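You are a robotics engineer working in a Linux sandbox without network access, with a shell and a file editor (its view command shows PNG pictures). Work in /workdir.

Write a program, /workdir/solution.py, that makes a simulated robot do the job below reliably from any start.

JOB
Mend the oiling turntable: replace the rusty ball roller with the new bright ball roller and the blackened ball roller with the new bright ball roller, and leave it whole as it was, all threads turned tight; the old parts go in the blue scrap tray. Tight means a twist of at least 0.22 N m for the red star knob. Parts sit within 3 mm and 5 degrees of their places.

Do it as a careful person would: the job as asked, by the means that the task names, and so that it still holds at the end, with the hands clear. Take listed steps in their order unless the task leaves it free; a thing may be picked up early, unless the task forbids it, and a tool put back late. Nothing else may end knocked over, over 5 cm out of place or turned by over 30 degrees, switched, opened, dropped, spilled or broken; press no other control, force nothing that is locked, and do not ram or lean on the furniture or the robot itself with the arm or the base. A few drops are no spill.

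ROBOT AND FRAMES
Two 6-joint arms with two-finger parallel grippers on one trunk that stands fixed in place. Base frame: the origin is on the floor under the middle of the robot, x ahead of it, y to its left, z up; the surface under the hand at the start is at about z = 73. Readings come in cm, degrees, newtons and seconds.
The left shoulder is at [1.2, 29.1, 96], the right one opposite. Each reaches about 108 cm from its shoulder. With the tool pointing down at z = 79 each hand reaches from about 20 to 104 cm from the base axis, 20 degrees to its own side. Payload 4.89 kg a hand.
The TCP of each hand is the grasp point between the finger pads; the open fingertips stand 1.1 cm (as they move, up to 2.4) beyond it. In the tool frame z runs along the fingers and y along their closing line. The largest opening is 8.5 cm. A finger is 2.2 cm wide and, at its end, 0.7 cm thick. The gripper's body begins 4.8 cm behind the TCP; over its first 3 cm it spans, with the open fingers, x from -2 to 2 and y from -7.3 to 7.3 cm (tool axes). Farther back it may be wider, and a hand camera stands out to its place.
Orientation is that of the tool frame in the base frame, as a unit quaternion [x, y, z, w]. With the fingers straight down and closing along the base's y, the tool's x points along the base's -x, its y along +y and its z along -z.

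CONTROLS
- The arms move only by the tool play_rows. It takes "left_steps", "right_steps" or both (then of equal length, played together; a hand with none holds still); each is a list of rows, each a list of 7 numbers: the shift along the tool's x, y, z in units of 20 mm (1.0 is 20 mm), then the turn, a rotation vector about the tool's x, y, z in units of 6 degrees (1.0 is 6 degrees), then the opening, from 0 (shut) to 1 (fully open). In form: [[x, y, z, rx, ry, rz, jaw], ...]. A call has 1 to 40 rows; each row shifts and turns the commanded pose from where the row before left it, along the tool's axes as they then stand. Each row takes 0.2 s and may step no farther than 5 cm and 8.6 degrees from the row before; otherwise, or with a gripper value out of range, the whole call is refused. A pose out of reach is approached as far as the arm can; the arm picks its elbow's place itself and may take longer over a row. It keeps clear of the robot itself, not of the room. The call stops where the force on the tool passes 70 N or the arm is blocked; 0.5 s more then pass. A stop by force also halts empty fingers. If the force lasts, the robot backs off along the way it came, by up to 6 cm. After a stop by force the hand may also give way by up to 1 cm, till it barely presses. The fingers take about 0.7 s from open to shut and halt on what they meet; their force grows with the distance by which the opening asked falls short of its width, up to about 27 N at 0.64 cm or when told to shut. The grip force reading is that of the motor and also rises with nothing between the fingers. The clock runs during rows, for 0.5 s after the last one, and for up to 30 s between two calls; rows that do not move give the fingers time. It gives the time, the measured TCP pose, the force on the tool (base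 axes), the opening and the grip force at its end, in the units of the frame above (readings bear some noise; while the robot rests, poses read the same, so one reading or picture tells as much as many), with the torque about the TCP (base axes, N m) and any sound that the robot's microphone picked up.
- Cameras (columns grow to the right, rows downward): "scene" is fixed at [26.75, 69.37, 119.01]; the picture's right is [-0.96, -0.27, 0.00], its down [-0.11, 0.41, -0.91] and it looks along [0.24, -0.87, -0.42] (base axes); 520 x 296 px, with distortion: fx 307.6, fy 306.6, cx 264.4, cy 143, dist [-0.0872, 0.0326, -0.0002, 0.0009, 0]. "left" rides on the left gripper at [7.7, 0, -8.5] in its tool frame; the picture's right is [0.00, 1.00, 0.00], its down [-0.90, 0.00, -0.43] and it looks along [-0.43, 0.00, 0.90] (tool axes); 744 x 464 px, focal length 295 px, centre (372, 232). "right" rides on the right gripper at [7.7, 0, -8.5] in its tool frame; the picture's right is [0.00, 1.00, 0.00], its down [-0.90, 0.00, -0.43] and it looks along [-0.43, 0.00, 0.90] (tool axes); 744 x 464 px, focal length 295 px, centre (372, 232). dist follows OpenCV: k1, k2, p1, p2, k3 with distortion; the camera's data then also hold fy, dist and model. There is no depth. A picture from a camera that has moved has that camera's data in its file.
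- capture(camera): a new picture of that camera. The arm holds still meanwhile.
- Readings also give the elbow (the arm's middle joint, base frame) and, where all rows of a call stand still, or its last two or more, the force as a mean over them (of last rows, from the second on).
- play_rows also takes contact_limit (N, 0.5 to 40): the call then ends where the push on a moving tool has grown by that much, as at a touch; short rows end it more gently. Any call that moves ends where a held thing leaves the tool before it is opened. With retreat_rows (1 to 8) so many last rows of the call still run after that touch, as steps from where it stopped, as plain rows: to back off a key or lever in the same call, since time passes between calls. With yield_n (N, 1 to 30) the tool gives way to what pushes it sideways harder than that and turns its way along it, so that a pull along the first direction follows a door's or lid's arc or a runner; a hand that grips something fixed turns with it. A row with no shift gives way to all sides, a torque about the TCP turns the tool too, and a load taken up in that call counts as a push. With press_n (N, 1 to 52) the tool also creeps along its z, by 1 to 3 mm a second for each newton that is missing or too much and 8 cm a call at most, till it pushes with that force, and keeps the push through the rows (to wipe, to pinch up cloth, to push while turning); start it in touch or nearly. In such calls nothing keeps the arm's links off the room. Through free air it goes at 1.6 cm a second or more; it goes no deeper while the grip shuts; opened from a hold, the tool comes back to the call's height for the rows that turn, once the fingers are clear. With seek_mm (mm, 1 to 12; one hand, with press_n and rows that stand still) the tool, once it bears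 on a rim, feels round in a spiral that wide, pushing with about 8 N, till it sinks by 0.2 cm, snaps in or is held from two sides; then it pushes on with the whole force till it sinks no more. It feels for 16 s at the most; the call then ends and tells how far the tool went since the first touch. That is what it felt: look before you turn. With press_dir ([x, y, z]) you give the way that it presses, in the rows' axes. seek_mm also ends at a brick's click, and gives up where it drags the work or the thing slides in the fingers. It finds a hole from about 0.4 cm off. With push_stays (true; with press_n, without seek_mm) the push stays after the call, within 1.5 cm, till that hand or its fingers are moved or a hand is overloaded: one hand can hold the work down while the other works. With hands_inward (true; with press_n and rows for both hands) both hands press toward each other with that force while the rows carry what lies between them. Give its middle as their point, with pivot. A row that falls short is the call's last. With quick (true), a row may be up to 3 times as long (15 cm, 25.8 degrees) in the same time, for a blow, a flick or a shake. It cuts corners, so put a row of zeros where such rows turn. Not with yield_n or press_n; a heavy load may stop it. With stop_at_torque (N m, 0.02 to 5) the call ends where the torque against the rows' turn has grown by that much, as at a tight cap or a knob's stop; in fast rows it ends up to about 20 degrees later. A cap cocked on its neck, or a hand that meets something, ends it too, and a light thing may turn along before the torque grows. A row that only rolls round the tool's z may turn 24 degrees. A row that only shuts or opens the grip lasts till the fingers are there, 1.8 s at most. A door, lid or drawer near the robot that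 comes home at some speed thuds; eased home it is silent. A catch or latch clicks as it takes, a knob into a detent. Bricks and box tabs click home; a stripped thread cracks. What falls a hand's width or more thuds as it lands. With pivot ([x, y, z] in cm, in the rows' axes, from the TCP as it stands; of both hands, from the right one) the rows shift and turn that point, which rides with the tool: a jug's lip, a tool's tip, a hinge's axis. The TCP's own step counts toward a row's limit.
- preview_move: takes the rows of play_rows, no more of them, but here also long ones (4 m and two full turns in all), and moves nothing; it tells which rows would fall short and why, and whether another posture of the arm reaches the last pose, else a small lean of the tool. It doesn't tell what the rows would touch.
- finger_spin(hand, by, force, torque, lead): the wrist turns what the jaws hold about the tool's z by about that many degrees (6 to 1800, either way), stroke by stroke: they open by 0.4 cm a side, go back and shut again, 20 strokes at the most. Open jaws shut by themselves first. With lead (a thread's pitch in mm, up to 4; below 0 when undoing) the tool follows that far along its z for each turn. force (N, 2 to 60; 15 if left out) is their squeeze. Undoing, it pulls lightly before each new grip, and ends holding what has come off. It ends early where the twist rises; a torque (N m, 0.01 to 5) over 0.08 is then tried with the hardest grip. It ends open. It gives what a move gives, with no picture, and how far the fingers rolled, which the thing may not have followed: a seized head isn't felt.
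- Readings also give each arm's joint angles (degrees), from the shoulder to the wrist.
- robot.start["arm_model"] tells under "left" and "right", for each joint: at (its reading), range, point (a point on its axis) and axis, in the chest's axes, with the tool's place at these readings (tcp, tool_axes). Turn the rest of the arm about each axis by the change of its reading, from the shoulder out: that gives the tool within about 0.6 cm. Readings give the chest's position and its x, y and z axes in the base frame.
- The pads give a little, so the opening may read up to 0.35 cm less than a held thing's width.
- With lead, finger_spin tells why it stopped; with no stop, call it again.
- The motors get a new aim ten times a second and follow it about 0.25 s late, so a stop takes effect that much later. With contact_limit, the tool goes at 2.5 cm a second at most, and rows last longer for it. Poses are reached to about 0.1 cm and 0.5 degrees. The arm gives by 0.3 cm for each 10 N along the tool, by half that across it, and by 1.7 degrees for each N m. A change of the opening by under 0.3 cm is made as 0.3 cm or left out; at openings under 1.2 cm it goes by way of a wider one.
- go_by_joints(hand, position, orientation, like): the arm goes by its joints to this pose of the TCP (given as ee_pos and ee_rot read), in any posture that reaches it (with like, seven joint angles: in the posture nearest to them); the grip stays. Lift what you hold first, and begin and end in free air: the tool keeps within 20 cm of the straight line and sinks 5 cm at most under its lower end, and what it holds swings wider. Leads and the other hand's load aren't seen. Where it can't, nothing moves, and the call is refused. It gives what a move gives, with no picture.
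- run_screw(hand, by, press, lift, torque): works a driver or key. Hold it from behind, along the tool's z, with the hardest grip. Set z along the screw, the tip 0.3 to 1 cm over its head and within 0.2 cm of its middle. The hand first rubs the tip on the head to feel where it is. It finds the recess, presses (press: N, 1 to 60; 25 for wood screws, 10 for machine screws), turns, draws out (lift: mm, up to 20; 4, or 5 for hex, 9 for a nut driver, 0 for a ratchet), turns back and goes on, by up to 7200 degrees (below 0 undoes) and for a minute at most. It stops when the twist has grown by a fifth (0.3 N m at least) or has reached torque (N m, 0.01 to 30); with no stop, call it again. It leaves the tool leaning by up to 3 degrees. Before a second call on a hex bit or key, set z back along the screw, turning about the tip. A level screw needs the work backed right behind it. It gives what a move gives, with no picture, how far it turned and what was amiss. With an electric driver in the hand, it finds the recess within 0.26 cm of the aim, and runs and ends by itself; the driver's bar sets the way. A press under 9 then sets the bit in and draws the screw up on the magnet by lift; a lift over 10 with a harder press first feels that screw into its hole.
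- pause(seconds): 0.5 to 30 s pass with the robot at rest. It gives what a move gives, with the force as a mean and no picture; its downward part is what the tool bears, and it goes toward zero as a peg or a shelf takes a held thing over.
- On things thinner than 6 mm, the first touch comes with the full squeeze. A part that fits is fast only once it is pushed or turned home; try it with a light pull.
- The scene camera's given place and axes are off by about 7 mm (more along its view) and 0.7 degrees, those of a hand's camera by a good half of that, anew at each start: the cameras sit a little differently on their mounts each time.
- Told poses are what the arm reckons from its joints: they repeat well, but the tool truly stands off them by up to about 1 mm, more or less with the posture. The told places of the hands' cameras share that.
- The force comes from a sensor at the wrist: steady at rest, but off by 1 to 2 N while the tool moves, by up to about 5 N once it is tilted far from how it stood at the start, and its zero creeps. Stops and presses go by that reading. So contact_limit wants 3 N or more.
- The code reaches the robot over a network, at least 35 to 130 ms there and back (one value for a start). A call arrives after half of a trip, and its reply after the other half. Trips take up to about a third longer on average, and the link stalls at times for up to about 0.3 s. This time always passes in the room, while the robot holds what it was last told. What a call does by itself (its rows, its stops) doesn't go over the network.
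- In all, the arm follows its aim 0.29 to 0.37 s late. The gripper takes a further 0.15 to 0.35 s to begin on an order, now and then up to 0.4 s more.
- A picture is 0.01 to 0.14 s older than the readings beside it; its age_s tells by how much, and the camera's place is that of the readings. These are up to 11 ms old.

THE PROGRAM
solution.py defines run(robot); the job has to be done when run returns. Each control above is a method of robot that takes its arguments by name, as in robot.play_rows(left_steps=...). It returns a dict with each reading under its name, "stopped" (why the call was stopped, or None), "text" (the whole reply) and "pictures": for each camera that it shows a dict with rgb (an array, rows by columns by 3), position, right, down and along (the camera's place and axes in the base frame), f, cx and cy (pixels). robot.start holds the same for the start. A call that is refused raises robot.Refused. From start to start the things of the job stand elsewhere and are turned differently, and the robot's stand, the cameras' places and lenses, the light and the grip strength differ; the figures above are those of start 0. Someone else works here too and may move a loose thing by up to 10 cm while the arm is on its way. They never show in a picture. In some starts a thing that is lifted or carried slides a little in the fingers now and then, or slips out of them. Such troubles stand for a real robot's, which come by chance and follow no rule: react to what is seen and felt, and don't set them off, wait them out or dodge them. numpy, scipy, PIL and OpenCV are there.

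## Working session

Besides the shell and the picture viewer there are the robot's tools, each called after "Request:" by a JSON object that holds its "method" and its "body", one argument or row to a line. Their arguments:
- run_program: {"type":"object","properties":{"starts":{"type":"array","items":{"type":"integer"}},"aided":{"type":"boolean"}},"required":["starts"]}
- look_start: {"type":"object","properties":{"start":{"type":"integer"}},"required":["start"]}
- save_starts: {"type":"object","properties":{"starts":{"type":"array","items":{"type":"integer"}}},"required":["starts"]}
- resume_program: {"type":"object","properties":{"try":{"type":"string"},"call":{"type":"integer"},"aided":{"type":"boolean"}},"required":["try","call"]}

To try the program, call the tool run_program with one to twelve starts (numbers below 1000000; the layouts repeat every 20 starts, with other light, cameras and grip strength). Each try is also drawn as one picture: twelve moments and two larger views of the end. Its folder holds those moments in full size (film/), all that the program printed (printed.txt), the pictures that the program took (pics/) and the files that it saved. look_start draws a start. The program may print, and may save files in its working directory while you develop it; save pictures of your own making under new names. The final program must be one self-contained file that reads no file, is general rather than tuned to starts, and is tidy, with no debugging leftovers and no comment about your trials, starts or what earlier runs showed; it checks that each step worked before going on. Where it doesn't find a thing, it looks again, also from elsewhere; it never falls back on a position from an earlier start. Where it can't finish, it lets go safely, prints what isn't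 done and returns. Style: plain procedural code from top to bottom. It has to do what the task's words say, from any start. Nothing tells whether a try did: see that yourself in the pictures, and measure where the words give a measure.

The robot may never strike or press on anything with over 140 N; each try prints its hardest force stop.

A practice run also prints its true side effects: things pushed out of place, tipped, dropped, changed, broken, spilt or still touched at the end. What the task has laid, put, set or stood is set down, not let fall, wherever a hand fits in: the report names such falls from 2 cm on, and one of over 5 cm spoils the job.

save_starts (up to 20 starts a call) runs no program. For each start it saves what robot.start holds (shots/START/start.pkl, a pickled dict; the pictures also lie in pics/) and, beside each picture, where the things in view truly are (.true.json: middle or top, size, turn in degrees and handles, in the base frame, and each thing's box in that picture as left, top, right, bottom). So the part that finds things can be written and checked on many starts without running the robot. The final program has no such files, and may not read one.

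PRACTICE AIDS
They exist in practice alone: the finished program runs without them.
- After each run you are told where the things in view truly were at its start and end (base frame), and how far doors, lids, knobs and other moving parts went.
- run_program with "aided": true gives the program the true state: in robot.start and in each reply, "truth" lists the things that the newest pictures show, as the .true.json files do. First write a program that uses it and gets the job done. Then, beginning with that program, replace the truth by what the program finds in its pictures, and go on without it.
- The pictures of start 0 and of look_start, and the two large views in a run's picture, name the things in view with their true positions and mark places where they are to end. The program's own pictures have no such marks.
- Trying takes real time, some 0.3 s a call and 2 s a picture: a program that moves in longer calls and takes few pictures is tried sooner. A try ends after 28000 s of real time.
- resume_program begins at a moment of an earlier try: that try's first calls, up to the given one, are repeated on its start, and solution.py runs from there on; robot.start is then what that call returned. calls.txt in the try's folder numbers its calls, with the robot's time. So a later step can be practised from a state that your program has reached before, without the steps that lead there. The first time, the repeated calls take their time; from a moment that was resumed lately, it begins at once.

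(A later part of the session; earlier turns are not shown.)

View /workdir/dev/b.png

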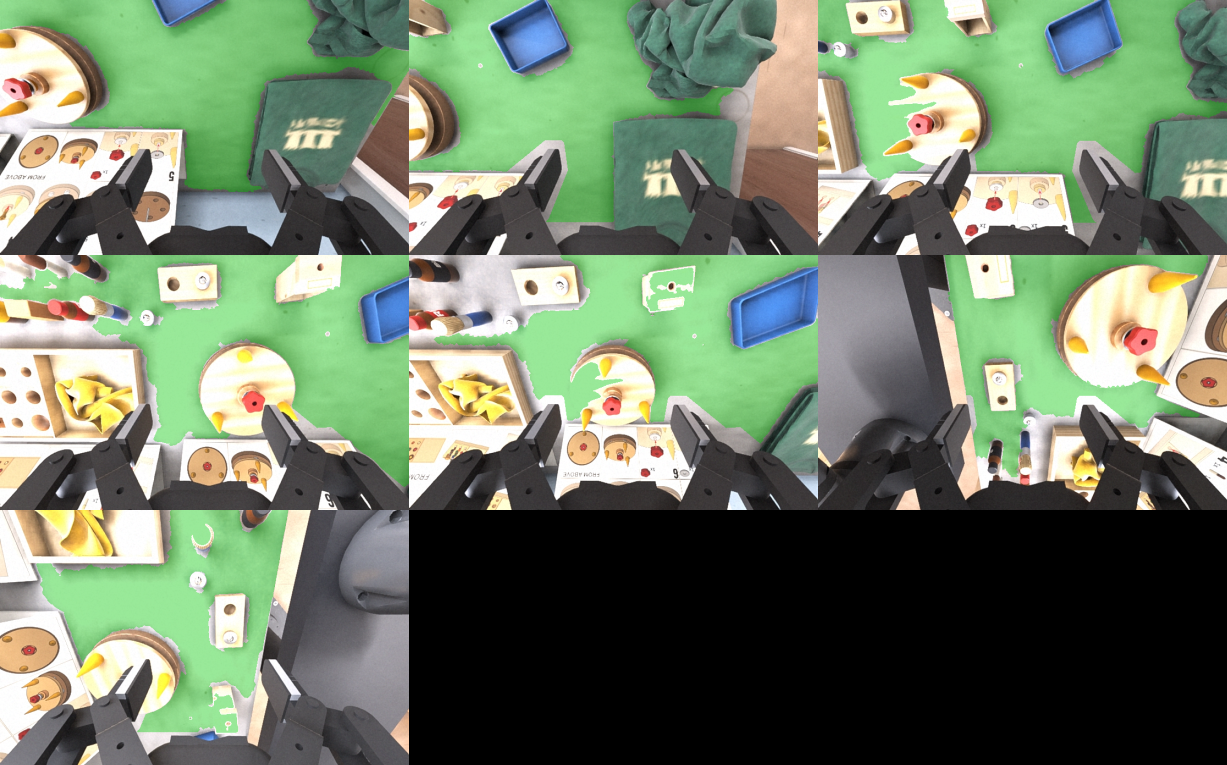

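View /workdir/dev/a.png

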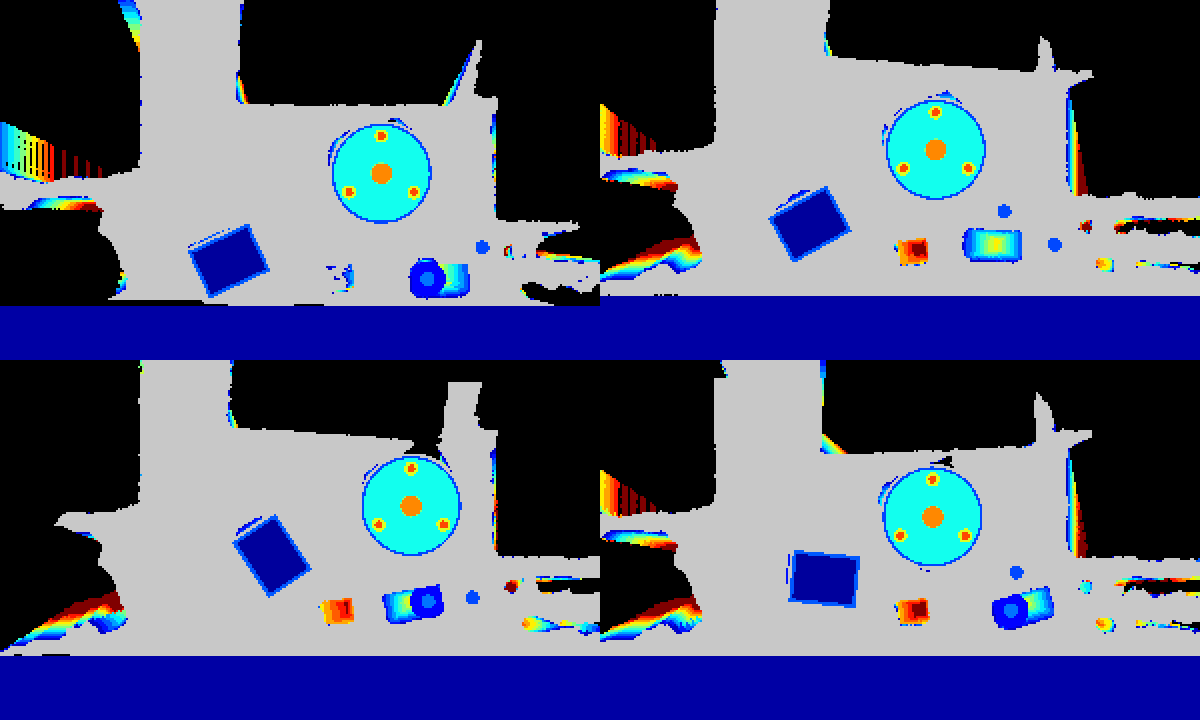

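```bash
cd /workdir && ls src dev && wc -l src/*.py && cat dev/build.sh && cat src/a_head.py src/b_motion.py
```

```text
dev:
a.png
b.png
build.sh
cal010.json
cal1.py
cases.pkl
cases.py
e1.py
edit.py
exp.sh
exp_head.py
geo.py
layout.py
lib0.py
m0.npy
mont.py
off.py
pv.py
scenes0.png
scenes1.png
t1.py
t2.py
t3.py
t4.py
t5.py
t_bare.py
t_cal.py
t_crops.py
t_draw.py
t_hold.py
t_hull.py
t_map.py
t_pose.py
t_spare.py
t_tune.py
vis0.py

src:
a_head.py
b_motion.py
c_vision.py
d_map.py
e_find.py
e_roller.py
f_handle.py
g_steps.py
z_run.py
   99 src/a_head.py
  145 src/b_motion.py
  169 src/c_vision.py
  150 src/d_map.py
  266 src/e_find.py
  104 src/e_roller.py
  199 src/f_handle.py
  258 src/g_steps.py
   30 src/z_run.py
 1420 total
#!/bin/bash
# build.sh [final]
cd /workdir/src
if [ "$1" = final ]; then cat [a-z]_*.py | grep -v '# dev$' | python3 -c "
import sys,re
s=sys.stdin.read(); s=re.sub(r'\n{4,}','\n\n\n',s); sys.stdout.write(s)" > ../solution.py; else cat [a-z]_*.py > ../solution.py; fi
cd ..; python3 -c "import solution" && wc -l solution.py; python3 -m pyflakes solution.py 2>/dev/null
"""Mend the oiling turntable with the left hand.

Knob, washer and disc (with its bush) are parked on the bench, the two worn rollers are
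exchanged, and the turntable is built up again. Lengths are in cm and angles in degrees.
A part's place is the middle of its underside, with its height counted from the bench.
"""
from types import SimpleNamespace

import cv2
import numpy as np
from scipy import ndimage
from scipy.optimize import least_squares
from scipy.spatial.transform import Rotation

UP = np.array([0, 0, 1.0])
DOWN = np.diag([-1.0, 1.0, -1.0])
CAMERA = np.array([7.69, 0.0, -8.47])
CAMERA_AXES = np.array([[0, -0.9024, -0.4309], [1, 0, 0], [0, -0.4309, 0.9024]])
ARM_FOOT = np.array([6.0, 42.0])
FULL_GAP = 8.5
YAWS = range(-170, 101, 10)
PITCH_RANGE = (-45, 33)  # positive is toward the camera's side
CLEAR = 15.5  # the empty hand passes over everything at this height

# Colours as (brightness, red over blue, green over both) against the grey of the bench.
COLOURS = {'steel': (0.15, -0.03, 0.0), 'rust': (-0.45, 0.73, -0.1), 'soot': (-0.75, 0.16, 0.02),
           'wood': (-0.1, 0.42, 0.05), 'red': (-0.3, 1.05, -0.55), 'blue': (-0.5, -0.95, 0.03),
           'yellow': (-0.05, 1.25, 0.38), 'green': (-0.55, -0.25, 0.35)}

# rings: round edges as (radius, height); face: a band of one colour as (inner, outer radius, height);
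# grip: the TCP's height over the part's underside; width: what the fingers close on.
ROLLER = dict(rings=[(1.4, 2.22), (0.71, 2.45)], face=(0.8, 1.3, 2.35), radius=1.4, top=2.8, grip=3.75, width=2.78)
PARTS = {name: SimpleNamespace(**part) for name, part in {
    'knob': dict(rings=[(0.43, 2.1)], face=(0.6, 1.5, 2.1), colour='red', radius=2.1, top=2.1, grip=2.65, width=3.9),
    'washer': dict(rings=[(1.68, 0.4), (0.457, 0.4)], face=(0.6, 1.5, 0.4), colour='steel', radius=1.7, top=0.4,
                   grip=2.2, width=3.38),
    'disc': dict(rings=[(9.5, 1.14), (2.2, 2.56)], face=(3.0, 6.0, 1.2), colour='wood', radius=9.5, top=1.2,
                 grip=3.5, width=4.4),
    'rusty roller': dict(ROLLER, colour='rust'),
    'blackened roller': dict(ROLLER, colour='soot'),
    'first new roller': dict(ROLLER, colour='steel'),
    'second new roller': dict(ROLLER, colour='steel')}.items()}
BASE_RINGS = [(10.0, 2.63), (0.305, 9.2)]
POCKET_RINGS = [(1.16, 1.2)]
BUSH_RINGS = [(1.3, 5.2), (0.45, 5.2)]
POCKET_CIRCLE = 6.82
FLANGE = 1.71  # the middle of a roller's flange, over its foot
SEAT = {'roller': 1.5, 'bush': 2.7, 'disc': 4.3, 'washer': 7.9, 'knob': 8.3}
STUD_TOP = 9.2
THREAD = 0.125
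TIGHT = 0.22

CELL = 0.4
MAP_X, MAP_Y = np.arange(12, 84, CELL), np.arange(-62, 58, CELL)
CELLS = np.stack(np.meshgrid(MAP_X, MAP_Y, indexing='ij'), -1)
LEVELS = np.r_[0:13, 14:22:2]
UNSEEN = 28.0


class Mishap(Exception):
    """A step went wrong in a way that a new look and another try may mend."""


class Unfinished(Exception):
    """The job cannot go on."""


import time  # dev
T0 = time.time()  # dev
def log(job, *words):  # dev
    with open('log.txt', 'a') as f:  # dev
        print('%6.1f' % job.last['clock'], '#%d' % getattr(job, 'calls', 0), *[np.round(w, 2) if isinstance(w, (float, np.ndarray)) else w for w in words], file=f)  # dev
def true(job, name):  # dev
    key = {'first new roller': 'bright', 'second new roller': 'bright', 'rusty roller': 'rusty', 'blackened roller': 'blackened'}.get(name, name)  # dev
    found = [t for t in getattr(job, 'truth', None) or [] if key in t['name'] and 'centre' in t]  # dev
    ref = job.places[name][:2] if name in job.places and name != getattr(job.held, 'name', None) else tcp(job)[:2]  # dev
    found.sort(key=lambda t: np.hypot(*(np.array(t['centre'][:2]) - ref)))  # dev
    return 'T %s y%s t%s' % (found[0]['centre'], found[0].get('yaw'), found[0].get('tilt')) if found else 'T -'  # dev
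def true_offset(job, view):  # dev
    key = {'first new roller': 'bright', 'second new roller': 'bright', 'rusty roller': 'rusty', 'blackened roller': 'blackened'}.get(job.held.name, job.held.name)  # dev
    found = sorted([t for t in getattr(job, 'truth', None) or [] if key in t['name'] and 'centre' in t], key=lambda t: np.linalg.norm(np.array(t['centre']) - view.position))  # dev
    half = {'knob': 1.05, 'washer': 0.2, 'disc': 3.5}.get(key, 1.4)  # dev
    return 'T %s t%s' % ((view.axes.T @ (np.array(found[0]['centre']) - [0, 0, half] - view.position) + CAMERA).round(2), found[0].get('tilt')) if found else 'T -'  # dev
def feel(job):  # dev
    r = job.last  # dev
    return 'p %s F %s Tz %s gap %s gf %s J7 %s %s' % (tcp(job).round(2), r['left_force'], r['left_torque'][2], gap(job), r['left_gripper_force'], wrist(job), (r['stopped'] or '')[:70])  # dev
np.set_printoptions(suppress=True)  # dev
DROPS = {'rusty roller': 2, 'blackened roller': 2, 'first new roller': 2, 'second new roller': 2}  # dev
def dev_drop(job, goal, height):  # dev
    name = job.held.name  # dev
    if not DROPS.get(name) or not job.held.upright: return  # dev
    if not hasattr(job, 'rng'): job.rng = np.random.default_rng(int(abs(job.mount[0]) * 1e6))  # dev
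    DROPS[name] -= 1; u = job.rng.random(6); start = tcp(job)  # dev
    rise(job, start[2] + (height - start[2]) * (0.45 + 0.55 * u[0] if u[1] < 0.6 else 1))  # dev
    if u[1] >= 0.6: go(job, np.r_[start[:2] + u[2] * (goal - start)[:2], tcp(job)[2]], 2.0)  # dev
    if name != 'disc': job.pitch = float(-30 + 50 * u[3]); go(job, tcp(job) + [u[4] - 0.5, u[5] - 0.5, 0.5])  # dev
    log(job, 'DROPPING', name, feel(job))  # dev
    job.robot.play_rows(left_steps=with_jaw([np.zeros(6)], PARTS[name].width + 1.5)); job.calls += 1  # dev
    job.pitch = 0.0; move(job, tcp(job) + [0, 0, 3])  # dev

# ---------------------------------------------------------------- moving the hand

def hand_axes(yaw, pitch=0.0):
    return Rotation.from_euler('ZY', [yaw, -pitch], degrees=True).as_matrix() @ DOWN


def tcp(job):
    return np.array(job.last['left_ee_pos'], float) - [0, 0, job.bench]


def axes(job):
    return Rotation.from_quat(job.last['left_ee_rot']).as_matrix()


def gap(job):
    return job.last['left_finger_gap']


def wrist(job):
    return job.last['left_joint angles'][-1]


def heading(job):
    """The hand's yaw, counted on past a half turn as the wrist joint is."""
    side = axes(job)[:, 1]
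    yaw = np.degrees(np.arctan2(-side[0], side[1]))
    return yaw + 360 * round((wrist(job) - job.last['left_joint angles'][0] - yaw) / 360)


def fingertip(opening):
    """How far the fingertips stand beyond the TCP."""
    return 1.08 + 5.7 * (np.sqrt(1 - (opening / 11.4 - 0.087) ** 2) - 0.753)


def with_jaw(rows, opening):
    return [[*map(float, row), float(opening / FULL_GAP)] for row in rows]


def play(job, rows, **options):
    """Play rows at the present opening. Returns whether they were stopped; notices a lost part."""
    for first in range(0, len(rows), 40):
        job.last = job.robot.play_rows(left_steps=with_jaw(rows[first:first + 40], job.opening), **options)
        job.calls += 1  # dev
        if 'microphone' in job.last['text'] or 'sound' in job.last['text']: log(job, 'SOUND', [l for l in job.last['text'].split('\n') if 'microphone' in l or 'sound' in l])  # dev
        if job.last['stopped'] and 'as was asked' not in job.last['stopped'] and 'amount asked' not in job.last['stopped']: log(job, 'STOP', job.last['stopped'], feel(job))  # dev
        if job.held and (gap(job) < PARTS[job.held.name].width - 1.0 or 'left the tool' in (job.last['stopped'] or '')):
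            name, job.held = job.held.name, None
            job.places[name] = np.r_[tcp(job)[:2], 0]
            raise Mishap(f'the {name} left the fingers')
        if job.last['stopped']:
            return True
    return False


def line_rows(start, start_axes, goal, goal_axes, step, swing=8):
    turn = Rotation.from_matrix(start_axes.T @ goal_axes).as_rotvec()
    count = int(np.ceil(max(1, np.linalg.norm(goal - start) / step, np.degrees(np.linalg.norm(turn)) / swing)))
    shift = start_axes.T @ (goal - start) / count / 2
    return [np.r_[Rotation.from_rotvec(-turn * i / count).apply(shift), np.degrees(turn) / count / 6]
            for i in range(count)]


def move(job, goal, step=4.0, **options):
    """Take the TCP along a straight line into the aimed attitude. Returns whether it arrived."""
    goal = np.array(goal, float)
    rows = line_rows(tcp(job), axes(job), goal, hand_axes(job.yaw, job.pitch), step)
    if np.linalg.norm(rows[-1][:3]) > 0.5 and not options:
        rows.append(np.zeros(6))
    return not play(job, rows, **options) and np.linalg.norm(tcp(job) - goal) < 0.6


def go(job, goal, step=4.0):
    if not move(job, goal, step) and not move(job, goal, 1.0, contact_limit=5):
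        log(job, 'SHORT', np.array(goal), job.last['text'].replace('\n', ' | ')[:900])  # dev
        raise Mishap('the hand did not get where it was sent')


def settle(job, goal, within=0.06):
    """Correct the hand's place until it is right to a fraction of a millimetre."""
    for _ in range(6):
        go(job, goal, 1.5)
        if np.linalg.norm((tcp(job) - goal)[:2]) < within:
            break


def lower(job, goal, force=4.0, step=0.4):
    """Go down gently until something is touched; returns how far above the goal that was."""
    move(job, goal, step, contact_limit=force)
    return tcp(job)[2] - goal[2]


def roll(job, by, advance=0.0, **options):
    """Turn about the fingers' axis, clockwise as seen from above."""
    count = int(np.ceil(abs(by) / 24))
    stopped = play(job, [[0, 0, advance / count / 2, 0, 0, by / count / 6]] * count, **options)
    job.yaw = heading(job)
    return stopped


def turn_to(job, yaw, pitch=0.0):
    """Aim at a new attitude. A wide turn is made on the spot, the rest with the next move."""
    if abs(heading(job) - yaw) > 30:
        if abs(job.pitch) > 3:
            job.pitch = 0.0
            move(job, tcp(job))
        roll(job, heading(job) - yaw)
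    job.yaw, job.pitch = yaw, pitch


def rise(job, height=CLEAR):
    if tcp(job)[2] < height - 0.3:
        go(job, np.r_[tcp(job)[:2], height], 1.5 if job.held else 3.0)


def set_opening(job, opening):
    if opening > 0:
        job.held = None
    if opening != job.opening:
        job.opening = opening
        play(job, [np.zeros(6)])


def within_reach(job, goal, yaw, pitch):
    """Whether the hand can turn to this attitude where it is, go over the goal and come down on it."""
    here, level, aimed = tcp(job), hand_axes(yaw), hand_axes(yaw, pitch)
    above = np.r_[goal[:2], max(goal[2], min(here[2], CLEAR))]
    rows = line_rows(here, axes(job), here, hand_axes(heading(job)), 400, 180)
    rows.append([0, 0, 0, 0, 0, (heading(job) - yaw) / 6])
    rows += line_rows(here, level, above, aimed, 400, 180) + line_rows(above, aimed, goal, aimed, 400, 180)
    job.calls += 1  # dev
    return 'every row is in reach' in job.robot.preview_move(left_steps=with_jaw(rows, job.opening))['text']


def park_right_hand(job):
    """Stand the idle arm upright, with its shoulder turned away from the bench."""
    here = np.array(job.last['right_ee_pos'], float)
    frame = Rotation.from_quat(job.last['right_ee_rot']).as_matrix()
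    above, parked = np.array([55.0, -35.0, 125.0]), np.array([34.0, -20.0, 145.0])
    rows = line_rows(here, frame, above, frame, 4) + line_rows(above, frame, parked, frame, 4)
    job.last = job.robot.play_rows(right_steps=with_jaw(rows, FULL_GAP))
    job.calls += 1  # dev
    if np.linalg.norm(job.last['right_ee_pos'] - parked) > 5:
        raise Unfinished('the right arm did not get out of the way')
```

```bash
cd /workdir && cat src/c_vision.py src/d_map.py
```

```text
# ---------------------------------------------------------------- pictures, colours and round edges

def look(job):
    reply = job.robot.capture(camera='left')
    job.truth = reply.get('truth'); job.calls += 1  # dev
    picture = reply['pictures']['left']
    frame = np.column_stack([picture['right'], picture['down'], picture['along']])
    return SimpleNamespace(
        image=cv2.GaussianBlur(picture['rgb'].astype(np.float32), (0, 0), 0.6),
        position=np.array(picture['position']), f=picture['f'], middle=np.array([picture['cx'], picture['cy']]),
        frame=frame, axes=frame @ CAMERA_AXES.T, gap=gap(job))


def in_hand(job, view, offsets):
    """Where points that ride with the tool were when this picture was taken."""
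    return view.position - [0, 0, job.bench] + (offsets - CAMERA) @ view.axes.T


def project(job, view, points):
    """Pixels of points, allowing for the camera's true shift and turn from its told pose."""
    told = (points + [0, 0, job.bench] - view.position) @ view.frame
    seen = (told - job.mount[:3]) @ Rotation.from_rotvec(job.mount[3:]).as_matrix()
    return view.middle + view.f * seen[..., :2] / np.maximum(seen[..., 2:], 0.1)


def sample(image, pixels, border=cv2.BORDER_REPLICATE):
    return cv2.remap(image.astype(np.float32, copy=False), pixels.astype(np.float32), None, cv2.INTER_CUBIC,
                     borderMode=border)


def plane(xs, ys, height):
    return np.stack(np.meshgrid(xs, ys, [height], indexing='ij'), -1)[:, :, 0]


def circle(angles, centre, radius, lean=np.eye(3)):
    return centre + radius * np.stack([np.cos(angles), np.sin(angles), 0 * angles], -1) @ lean.T


def unhidden(job, view):
    """The pixels that the hand itself does not cover."""
    half, tip = view.gap / 2, fingertip(view.gap)
    finger = [(half - 0.2, tip + 0.2), (half + 1.0, tip + 0.2), (half - 0.2, tip - 4), (half + 2.0, tip - 4)]
    link = [(half + 0.2, tip - 3.8), (half + 2.2, tip - 3.6), (7.0, -6.8), (1.5, -8)]
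    blocks = [[(x, side * y, z) for x in (-wide, wide) for y, z in outline]
              for side in (-1, 1) for wide, outline in ((1.3, finger), (1.7, link))]
    blocks.append([(x, y, z) for x in (-2, 2.2) for y in (-4, 4) for z in (-5.6, -8)])
    hand = np.zeros(view.image.shape[:2], np.uint8)
    for block in blocks:
        corners = project(job, view, in_hand(job, view, np.array(block)))
        cv2.fillConvexPoly(hand, cv2.convexHull(np.clip(corners, -3000, 3000).astype(np.int32)), 1)
    return ~ndimage.binary_dilation(hand, iterations=4)


def in_sight(job, view, points):
    return sample(unhidden(job, view), project(job, view, points), cv2.BORDER_CONSTANT) > 0.5


def tints(image):
    """Brightness and two colour differences, all as logarithms."""
    red, green, blue = np.moveaxis(np.log(np.maximum(image, 0) + 12.0), -1, 0)
    return np.stack([(red + green + blue) / 3, red - blue, green - (red + blue) / 2], -1)


def colour_mask(job, image, colour):
    """Where an image is nearer to this colour than to any other."""
    seen = (tints(image) - job.grey).astype(np.float32)
    apart = {name: ((seen - np.float32(tint)) ** 2) @ np.float32([0.25, 1, 4]) for name, tint in COLOURS.items()}
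    return apart[colour] <= np.minimum.reduce(list(apart.values()))


def shows(job, view, points, colour):
    return colour_mask(job, sample(view.image, project(job, view, points)), colour)


def ring_map(job, view, xs, ys, radius, height):
    """For each place on a level, how well the picture's edges follow a circle round it (up to 1)."""
    cell = xs[1] - xs[0]
    pad = int(radius / cell) + 3
    wider = [v[0] + cell * np.arange(-pad, len(v) + pad) for v in (xs, ys)]
    level = sample(view.image, project(job, view, plane(*wider, height)))
    gx, gy = cv2.Sobel(level, -1, 0, 1) / 8, cv2.Sobel(level, -1, 1, 0) / 8
    xx, yy, xy = (gx * gx).sum(2), (gy * gy).sum(2), (gx * gy).sum(2)
    strength = xx + yy + (60 * cell) ** 2
    dx, dy = np.mgrid[-pad:pad + 1, -pad:pad + 1] * cell
    weight = np.exp(-0.5 * ((np.hypot(dx, dy) - radius) / (0.6 * cell)) ** 2)
    weight, angle = weight / weight.sum(), 2 * np.arctan2(dy, dx)
    score = (cv2.filter2D((xx - yy) / strength, -1, weight * np.cos(angle))
             + cv2.filter2D(2 * xy / strength, -1, weight * np.sin(angle)))
    return score[pad:-pad, pad:-pad]


def rings_map(job, view, xs, ys, rings, foot):
    return np.mean([ring_map(job, view, xs, ys, radius, foot + height) for radius, height in rings], 0)


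def best_rings(job, views, rings, near, span, cell, feet=None):
    """The place near a point that best shows these rings, and its score."""
    xs, ys = (v + np.arange(-span, span, cell) for v in near[:2])
    feet = [near[2]] if feet is None else feet
    score = np.array([np.mean([rings_map(job, view, xs, ys, rings, foot) for view in views], 0) for foot in feet])
    k, i, j = np.unravel_index(score.argmax(), score.shape)
    return np.array([xs[i], ys[j], feet[k]]), score[k, i, j]


def ring_edges(job, view, ring, reach):
    """The strongest edges within reach pixels of a circle: their angles, pixels and normals."""
    angles = np.linspace(0, 2 * np.pi, 120 if ring[1] > 3 else 40, endpoint=False)
    pixels = project(job, view, circle(angles, *ring))
    along = project(job, view, circle(angles + 1e-3, *ring)) - pixels
    normals = along[:, ::-1] * [1, -1] / np.linalg.norm(along, axis=1)[:, None]
    offsets = np.arange(-reach, reach + 0.01, 0.25)
    outer, inner = (sample(view.image, pixels[:, None] + (offsets[:, None] + half) * normals[:, None])
                    for half in (0.5, -0.5))
    slope = np.linalg.norm(outer - inner, axis=2)
    peak, row = slope.argmax(1), np.arange(len(angles))
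    good = (peak > 0) & (peak < len(offsets) - 1) & (slope.max(1) > 5)
    good &= ((pixels > 4) & (pixels < np.array(view.image.shape[1::-1]) - 5)).all(1)
    peak = np.clip(peak, 1, len(offsets) - 2)
    before, at, after = (slope[row, peak + k] for k in (-1, 0, 1))
    offset = offsets[peak] + 0.25 * np.clip((before - after) / (2 * (before - 2 * at + after) - 1e-6), -1, 1)
    return angles[good], (pixels + offset[:, None] * normals)[good], normals[good]


def soften(errors, scale):
    """Errors as a least-squares fit should count them: those far beyond the scale hardly pull."""
    return np.sign(errors) * np.sqrt(np.log1p((errors / scale) ** 2))


def fit_edges(views, model, guess, spreads, reaches):
    """Adjust the numbers of a model, which gives a camera and circles, until the circles lie on edges.

    Returns the numbers and the share of the circles' outline that agrees with them.
    """
    numbers = guess
    for reach in reaches:
        camera, rings = model(numbers)
        edges = [[ring_edges(camera, view, ring, min(reach, 2.5 + ring[1])) for ring in rings] for view in views]

        def errors(trial):
            camera, rings = model(trial)
            return np.concatenate([
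                soften(((project(camera, view, circle(angles, *ring)) - pixels) * normals).sum(1), 0.4)
                for view, found in zip(views, edges) for ring, (angles, pixels, normals) in zip(rings, found)])

        numbers = least_squares(lambda trial: np.r_[errors(trial), (trial - guess) / spreads], numbers).x
    outline = len(views) * sum(120 if ring[1] > 3 else 40 for ring in rings)
    return numbers, np.sum(abs(errors(numbers)) < 1.2) / outline


def fit_rings(job, views, rings, foot, height_spread=1e-3, lean=0.0, lean_spread=1e-3):
    """Refine a round part's place, and its lean about the hand's closing line."""
    def model(numbers):
        turned = Rotation.from_rotvec(np.radians(numbers[3]) * views[-1].axes[:, 1]).as_matrix()
        return job, [(numbers[:3] + height * turned[:, 2], radius, turned) for radius, height in rings]

    numbers, share = fit_edges(views, model, np.r_[foot, lean], np.array([1, 1, height_spread, lean_spread]), (3, 2, 1.25))
    return numbers[:3], numbers[3], share


def measure(job, views, rings, near, span=0.8):
    """The exact place of rings that are expected near a point and at its height."""
    foot, score = best_rings(job, views, rings, near, span, 0.06 if span < 1.5 else 0.12)
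    foot, _, share = fit_rings(job, views, rings, foot)
    log(job, '   measure', rings[0], foot, 'moved', foot - near, 'score', float(score), 'share', float(share))  # dev
    if score < 0.2:
        raise Mishap('a part is not where it was last seen')
    return foot


# ---------------------------------------------------------------- what stands on the bench

def bare_bench(job, view):
    """The pixels that show the bare grey bench (the widest smooth patch of that colour), and its tint."""
    smooth = cv2.GaussianBlur(view.image, (0, 0), 0.9)
    tint = tints(smooth)
    light = np.ascontiguousarray(tint[..., 0])
    slope = np.hypot(cv2.Sobel(light, -1, 1, 0), cv2.Sobel(light, -1, 0, 1)) / 8
    seen = unhidden(job, view)
    usual = np.zeros(3)
    for spread in (0.25, 0.1, 0.06):
        off = np.linalg.norm((tint - usual) * [0, 1, 2], axis=2)
        grey = seen & (slope < 0.028) & (off < spread) & (light > 4.3)
        if grey.sum() < 3000:
            return np.zeros_like(seen), np.full(3, np.nan)
        usual = np.median(tint[grey], 0)
    slack = np.clip((255 - smooth.max(2)) / 30, 0.3, 1)  # contrast fades where the picture is nearly white
    weakest = np.argmin([usual[1] / 2, usual[2], -usual[1] / 2])
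    bench = np.exp([usual[1] / 2, usual[2], -usual[1] / 2])
    expected = tints(np.minimum((smooth[..., [weakest]] + 12) * bench / bench[weakest] - 12, 255))
    alike = seen & (np.linalg.norm((tint - expected) * [0, 1, 2], axis=2) < 0.13 * slack) & (light > usual[0] - 0.8)
    labels, _ = ndimage.label(ndimage.binary_opening(alike & (slope < 0.028 * slack), iterations=2))
    bare = labels == 1 + np.bincount(labels.ravel(), minlength=2)[1:].argmax()
    bare = ndimage.binary_dilation(bare, iterations=5, mask=alike & (slope < 0.06 * slack))
    holes, count = ndimage.label(~bare)
    specks = (np.bincount(holes.ravel()) < 120) & (ndimage.maximum(slope / slack, holes, np.arange(count + 1)) < 0.08)
    return bare | specks[holes], usual


def distances(place):
    return np.linalg.norm(CELLS - place[:2], axis=2)


def cones(job, foot):
    angles = np.radians(job.cone_angle + np.array([0, 120, 240]))
    return circle(angles, foot, 7.5)


def tray_offsets(job, points):
    """How far points lie from the tray's middle, along its length and across it."""
    return abs((points[..., :2] - job.tray.middle) @ job.tray.axes)


def map_bench(job, views):
    """How high things may stand in each cell: the lowest level there through which bare bench is seen."""
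    job.heights = np.full(CELLS.shape[:2], UNSEEN)
    for view in views:
        bare, _ = bare_bench(job, view)
        for level in LEVELS:
            free = sample(bare, project(job, view, plane(MAP_X, MAP_Y, level)), cv2.BORDER_CONSTANT) > 0.6
            job.heights[free & (job.heights > level)] = level
    job.heights[:np.argmax((job.heights == 0).sum(1) > 120)] = 0.5  # nothing stands before the bench's front edge
    job.heights[distances(job.stud) < 10.6] = 0
    job.heights[(tray_offsets(job, CELLS) < [7.3, 5.8]).all(2)] = 0
    for name, foot in job.places.items():
        reach, under = (3.6, 1.8) if 0.3 < foot[2] < 1 else (PARTS[name].radius + 0.6, 0)
        near = distances(foot) < reach
        job.heights[near] = np.minimum(job.heights[near], under)


def obstacles(job, without=None):
    """The map with the things of the job standing where they were last seen."""
    posts = [(job.stud, 10.0, 2.7), (job.stud, 0.7, STUD_TOP)]
    for name, foot in job.places.items():
        if name != without:
            posts.append((foot, PARTS[name].radius, foot[2] + PARTS[name].top))
        if name == 'disc' and not (job.held and job.held.name == name):
            posts += [(cone, radius, foot[2] + top) for cone in cones(job, foot) for radius, top in ((1.4, 4), (0.8, 7))]
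            posts += [] if name == without else [(foot, 2.2, foot[2] + (2.7 if foot[2] > 3 else 5.2))]
    heights = job.heights.copy()
    offsets = tray_offsets(job, CELLS)
    heights[(offsets < [6.7, 5.2]).all(2)] = 3.0
    heights[(offsets < [6.0, 4.5]).all(2)] = 0.4
    for place, radius, top in posts:
        heights = np.maximum(heights, top * (distances(place) <= radius))
    return heights


def free_spot(job, name, room, reserved=None):
    """The spot nearest to the turntable with about this much bare bench all round it."""
    bare = obstacles(job, name) == 0
    if reserved is not None:
        bare &= distances(reserved) > PARTS['disc'].radius + 0.5
    free = ndimage.distance_transform_edt(np.pad(bare, 1))[1:-1, 1:-1] * CELL
    handy = (CELLS[..., 0] > 28) & (distances(ARM_FOOT) > 34) & (distances(ARM_FOOT) < 85)
    cost = np.where(handy, distances(job.stud) + 12 * np.maximum(room - free, 0), np.inf)
    best = np.unravel_index(cost.argmin(), cost.shape)
    log(job, 'spot', name, CELLS[best], 'free', float(free[best]))  # dev
    if free[best] < PARTS[name].radius - 0.2:
        raise Unfinished(f'there is no room on the bench for the {name}')
    return np.r_[CELLS[best], 0]


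def hand_outline(opening, with_arm):
    """Points on the underside of the hand, and round the wrist if it leans far over, in the tool's frame."""
    half, tip = opening / 2, fingertip(opening)
    side = [(1.1, half + 0.8, tip), (0, half + 0.8, tip), (1.1, half, tip), (1.2, half + 1.3, tip - 2),
            (1.3, half + 2, tip - 3.5), (1.7, half / 2 + 4.2, -3.2), (2, 6.3 + 0.12 * opening, -4.8),
            (0, 6.3 + 0.12 * opening, -4.8), (2, 2, -4.8), (3.8, 3.8, -7)]
    arm = [(4.5, 2.5, -10.5), (5, 2.5, -14), (6, 3, -18), (9, 2, -22), (8, 7, -22), (12, 3, -24)]
    camera = [(x, y, -6.3) for x in (6, 9.5) for y in (-2.2, 0, 2.2)]
    return np.array([(a * x, b * y, z) for x, y, z in side + arm * with_arm for a in (-1, 1) for b in (-1, 1)] + camera)


def all_round(pitches, liked=0.0):
    return [(yaw, pitch, 0.002 * abs(yaw - liked) + 0.1 * abs(pitch - pitches[0])) for pitch in pitches for yaw in YAWS]


def choose_attitude(job, name, point, offset, attitudes, enough=2.0):
    """Of some (yaw, pitch, dislike), the one in reach that gives the open hand most room.

    The hand is to bring the place at offset, in the tool's frame, to the point.
    """
    heights = obstacles(job, name)
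    levels = np.unique(heights)
    room_over = CELL * np.array([ndimage.distance_transform_edt(heights <= level) for level in levels])
    options = []
    for yaw, pitch, dislike in attitudes:
        outline = hand_outline(PARTS[name].width + 1.6, bool(abs(pitch) > 20)) - offset
        dislike += sum(abs(yaw - other) < 25 for other in job.blocked_yaws)
        x, y, z = (point + outline @ hand_axes(yaw, pitch).T).T
        level = np.searchsorted(levels[1:], z - 0.1)
        room = ndimage.map_coordinates(room_over, [level, (x - MAP_X[0]) / CELL, (y - MAP_Y[0]) / CELL], order=1, mode='nearest')
        options.append((min(room.min(), enough) + 0.4 * np.minimum(room, enough).mean() - dislike, room.min(), yaw, pitch))
    for _, room, yaw, pitch in sorted(options, reverse=True):
        if within_reach(job, point - hand_axes(yaw, pitch) @ offset, yaw, pitch):
            log(job, 'attitude', name, float(yaw), float(pitch), 'room', float(room))  # dev
            return yaw, pitch
    raise Unfinished(f'the hand cannot reach the place of the {name}')


def carry(job, goal):
    """Take the held part over a place, no higher than it takes to pass over what is in the way."""
    part = PARTS[job.held.name]
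    start, way = tcp(job)[:2], goal[:2] - tcp(job)[:2]
    along = np.clip((CELLS - start) @ way / max(way @ way, 1e-6), 0, 1)
    aside = np.linalg.norm(CELLS - start - along[..., None] * way, axis=2)
    heights = np.clip(obstacles(job, job.held.name), 4.3, 11.5)
    hang = job.held.offset[2] + (1.65 if job.held.name == 'disc' else 0)
    height = 1.0 + max(heights[aside < reach].max() + under
                       for reach, under in ((max(part.radius + 0.5, 3.8), hang), (7.5, -1.5), (10.5, -6.0)))
    dev_drop(job, goal, height)  # dev
    rise(job, height)
    swing = np.angle(complex(*(start - ARM_FOOT)) / complex(*(goal[:2] - ARM_FOOT)), deg=True)
    excess = wrist(job) + 1.3 * swing - np.clip(wrist(job) + 1.3 * swing, -165, 165)
    turn_to(job, job.yaw - excess, job.pitch)
    go(job, np.r_[goal[:2], max(height, tcp(job)[2])], 2.0)
    log(job, 'carried', job.held.name, feel(job))  # dev
```

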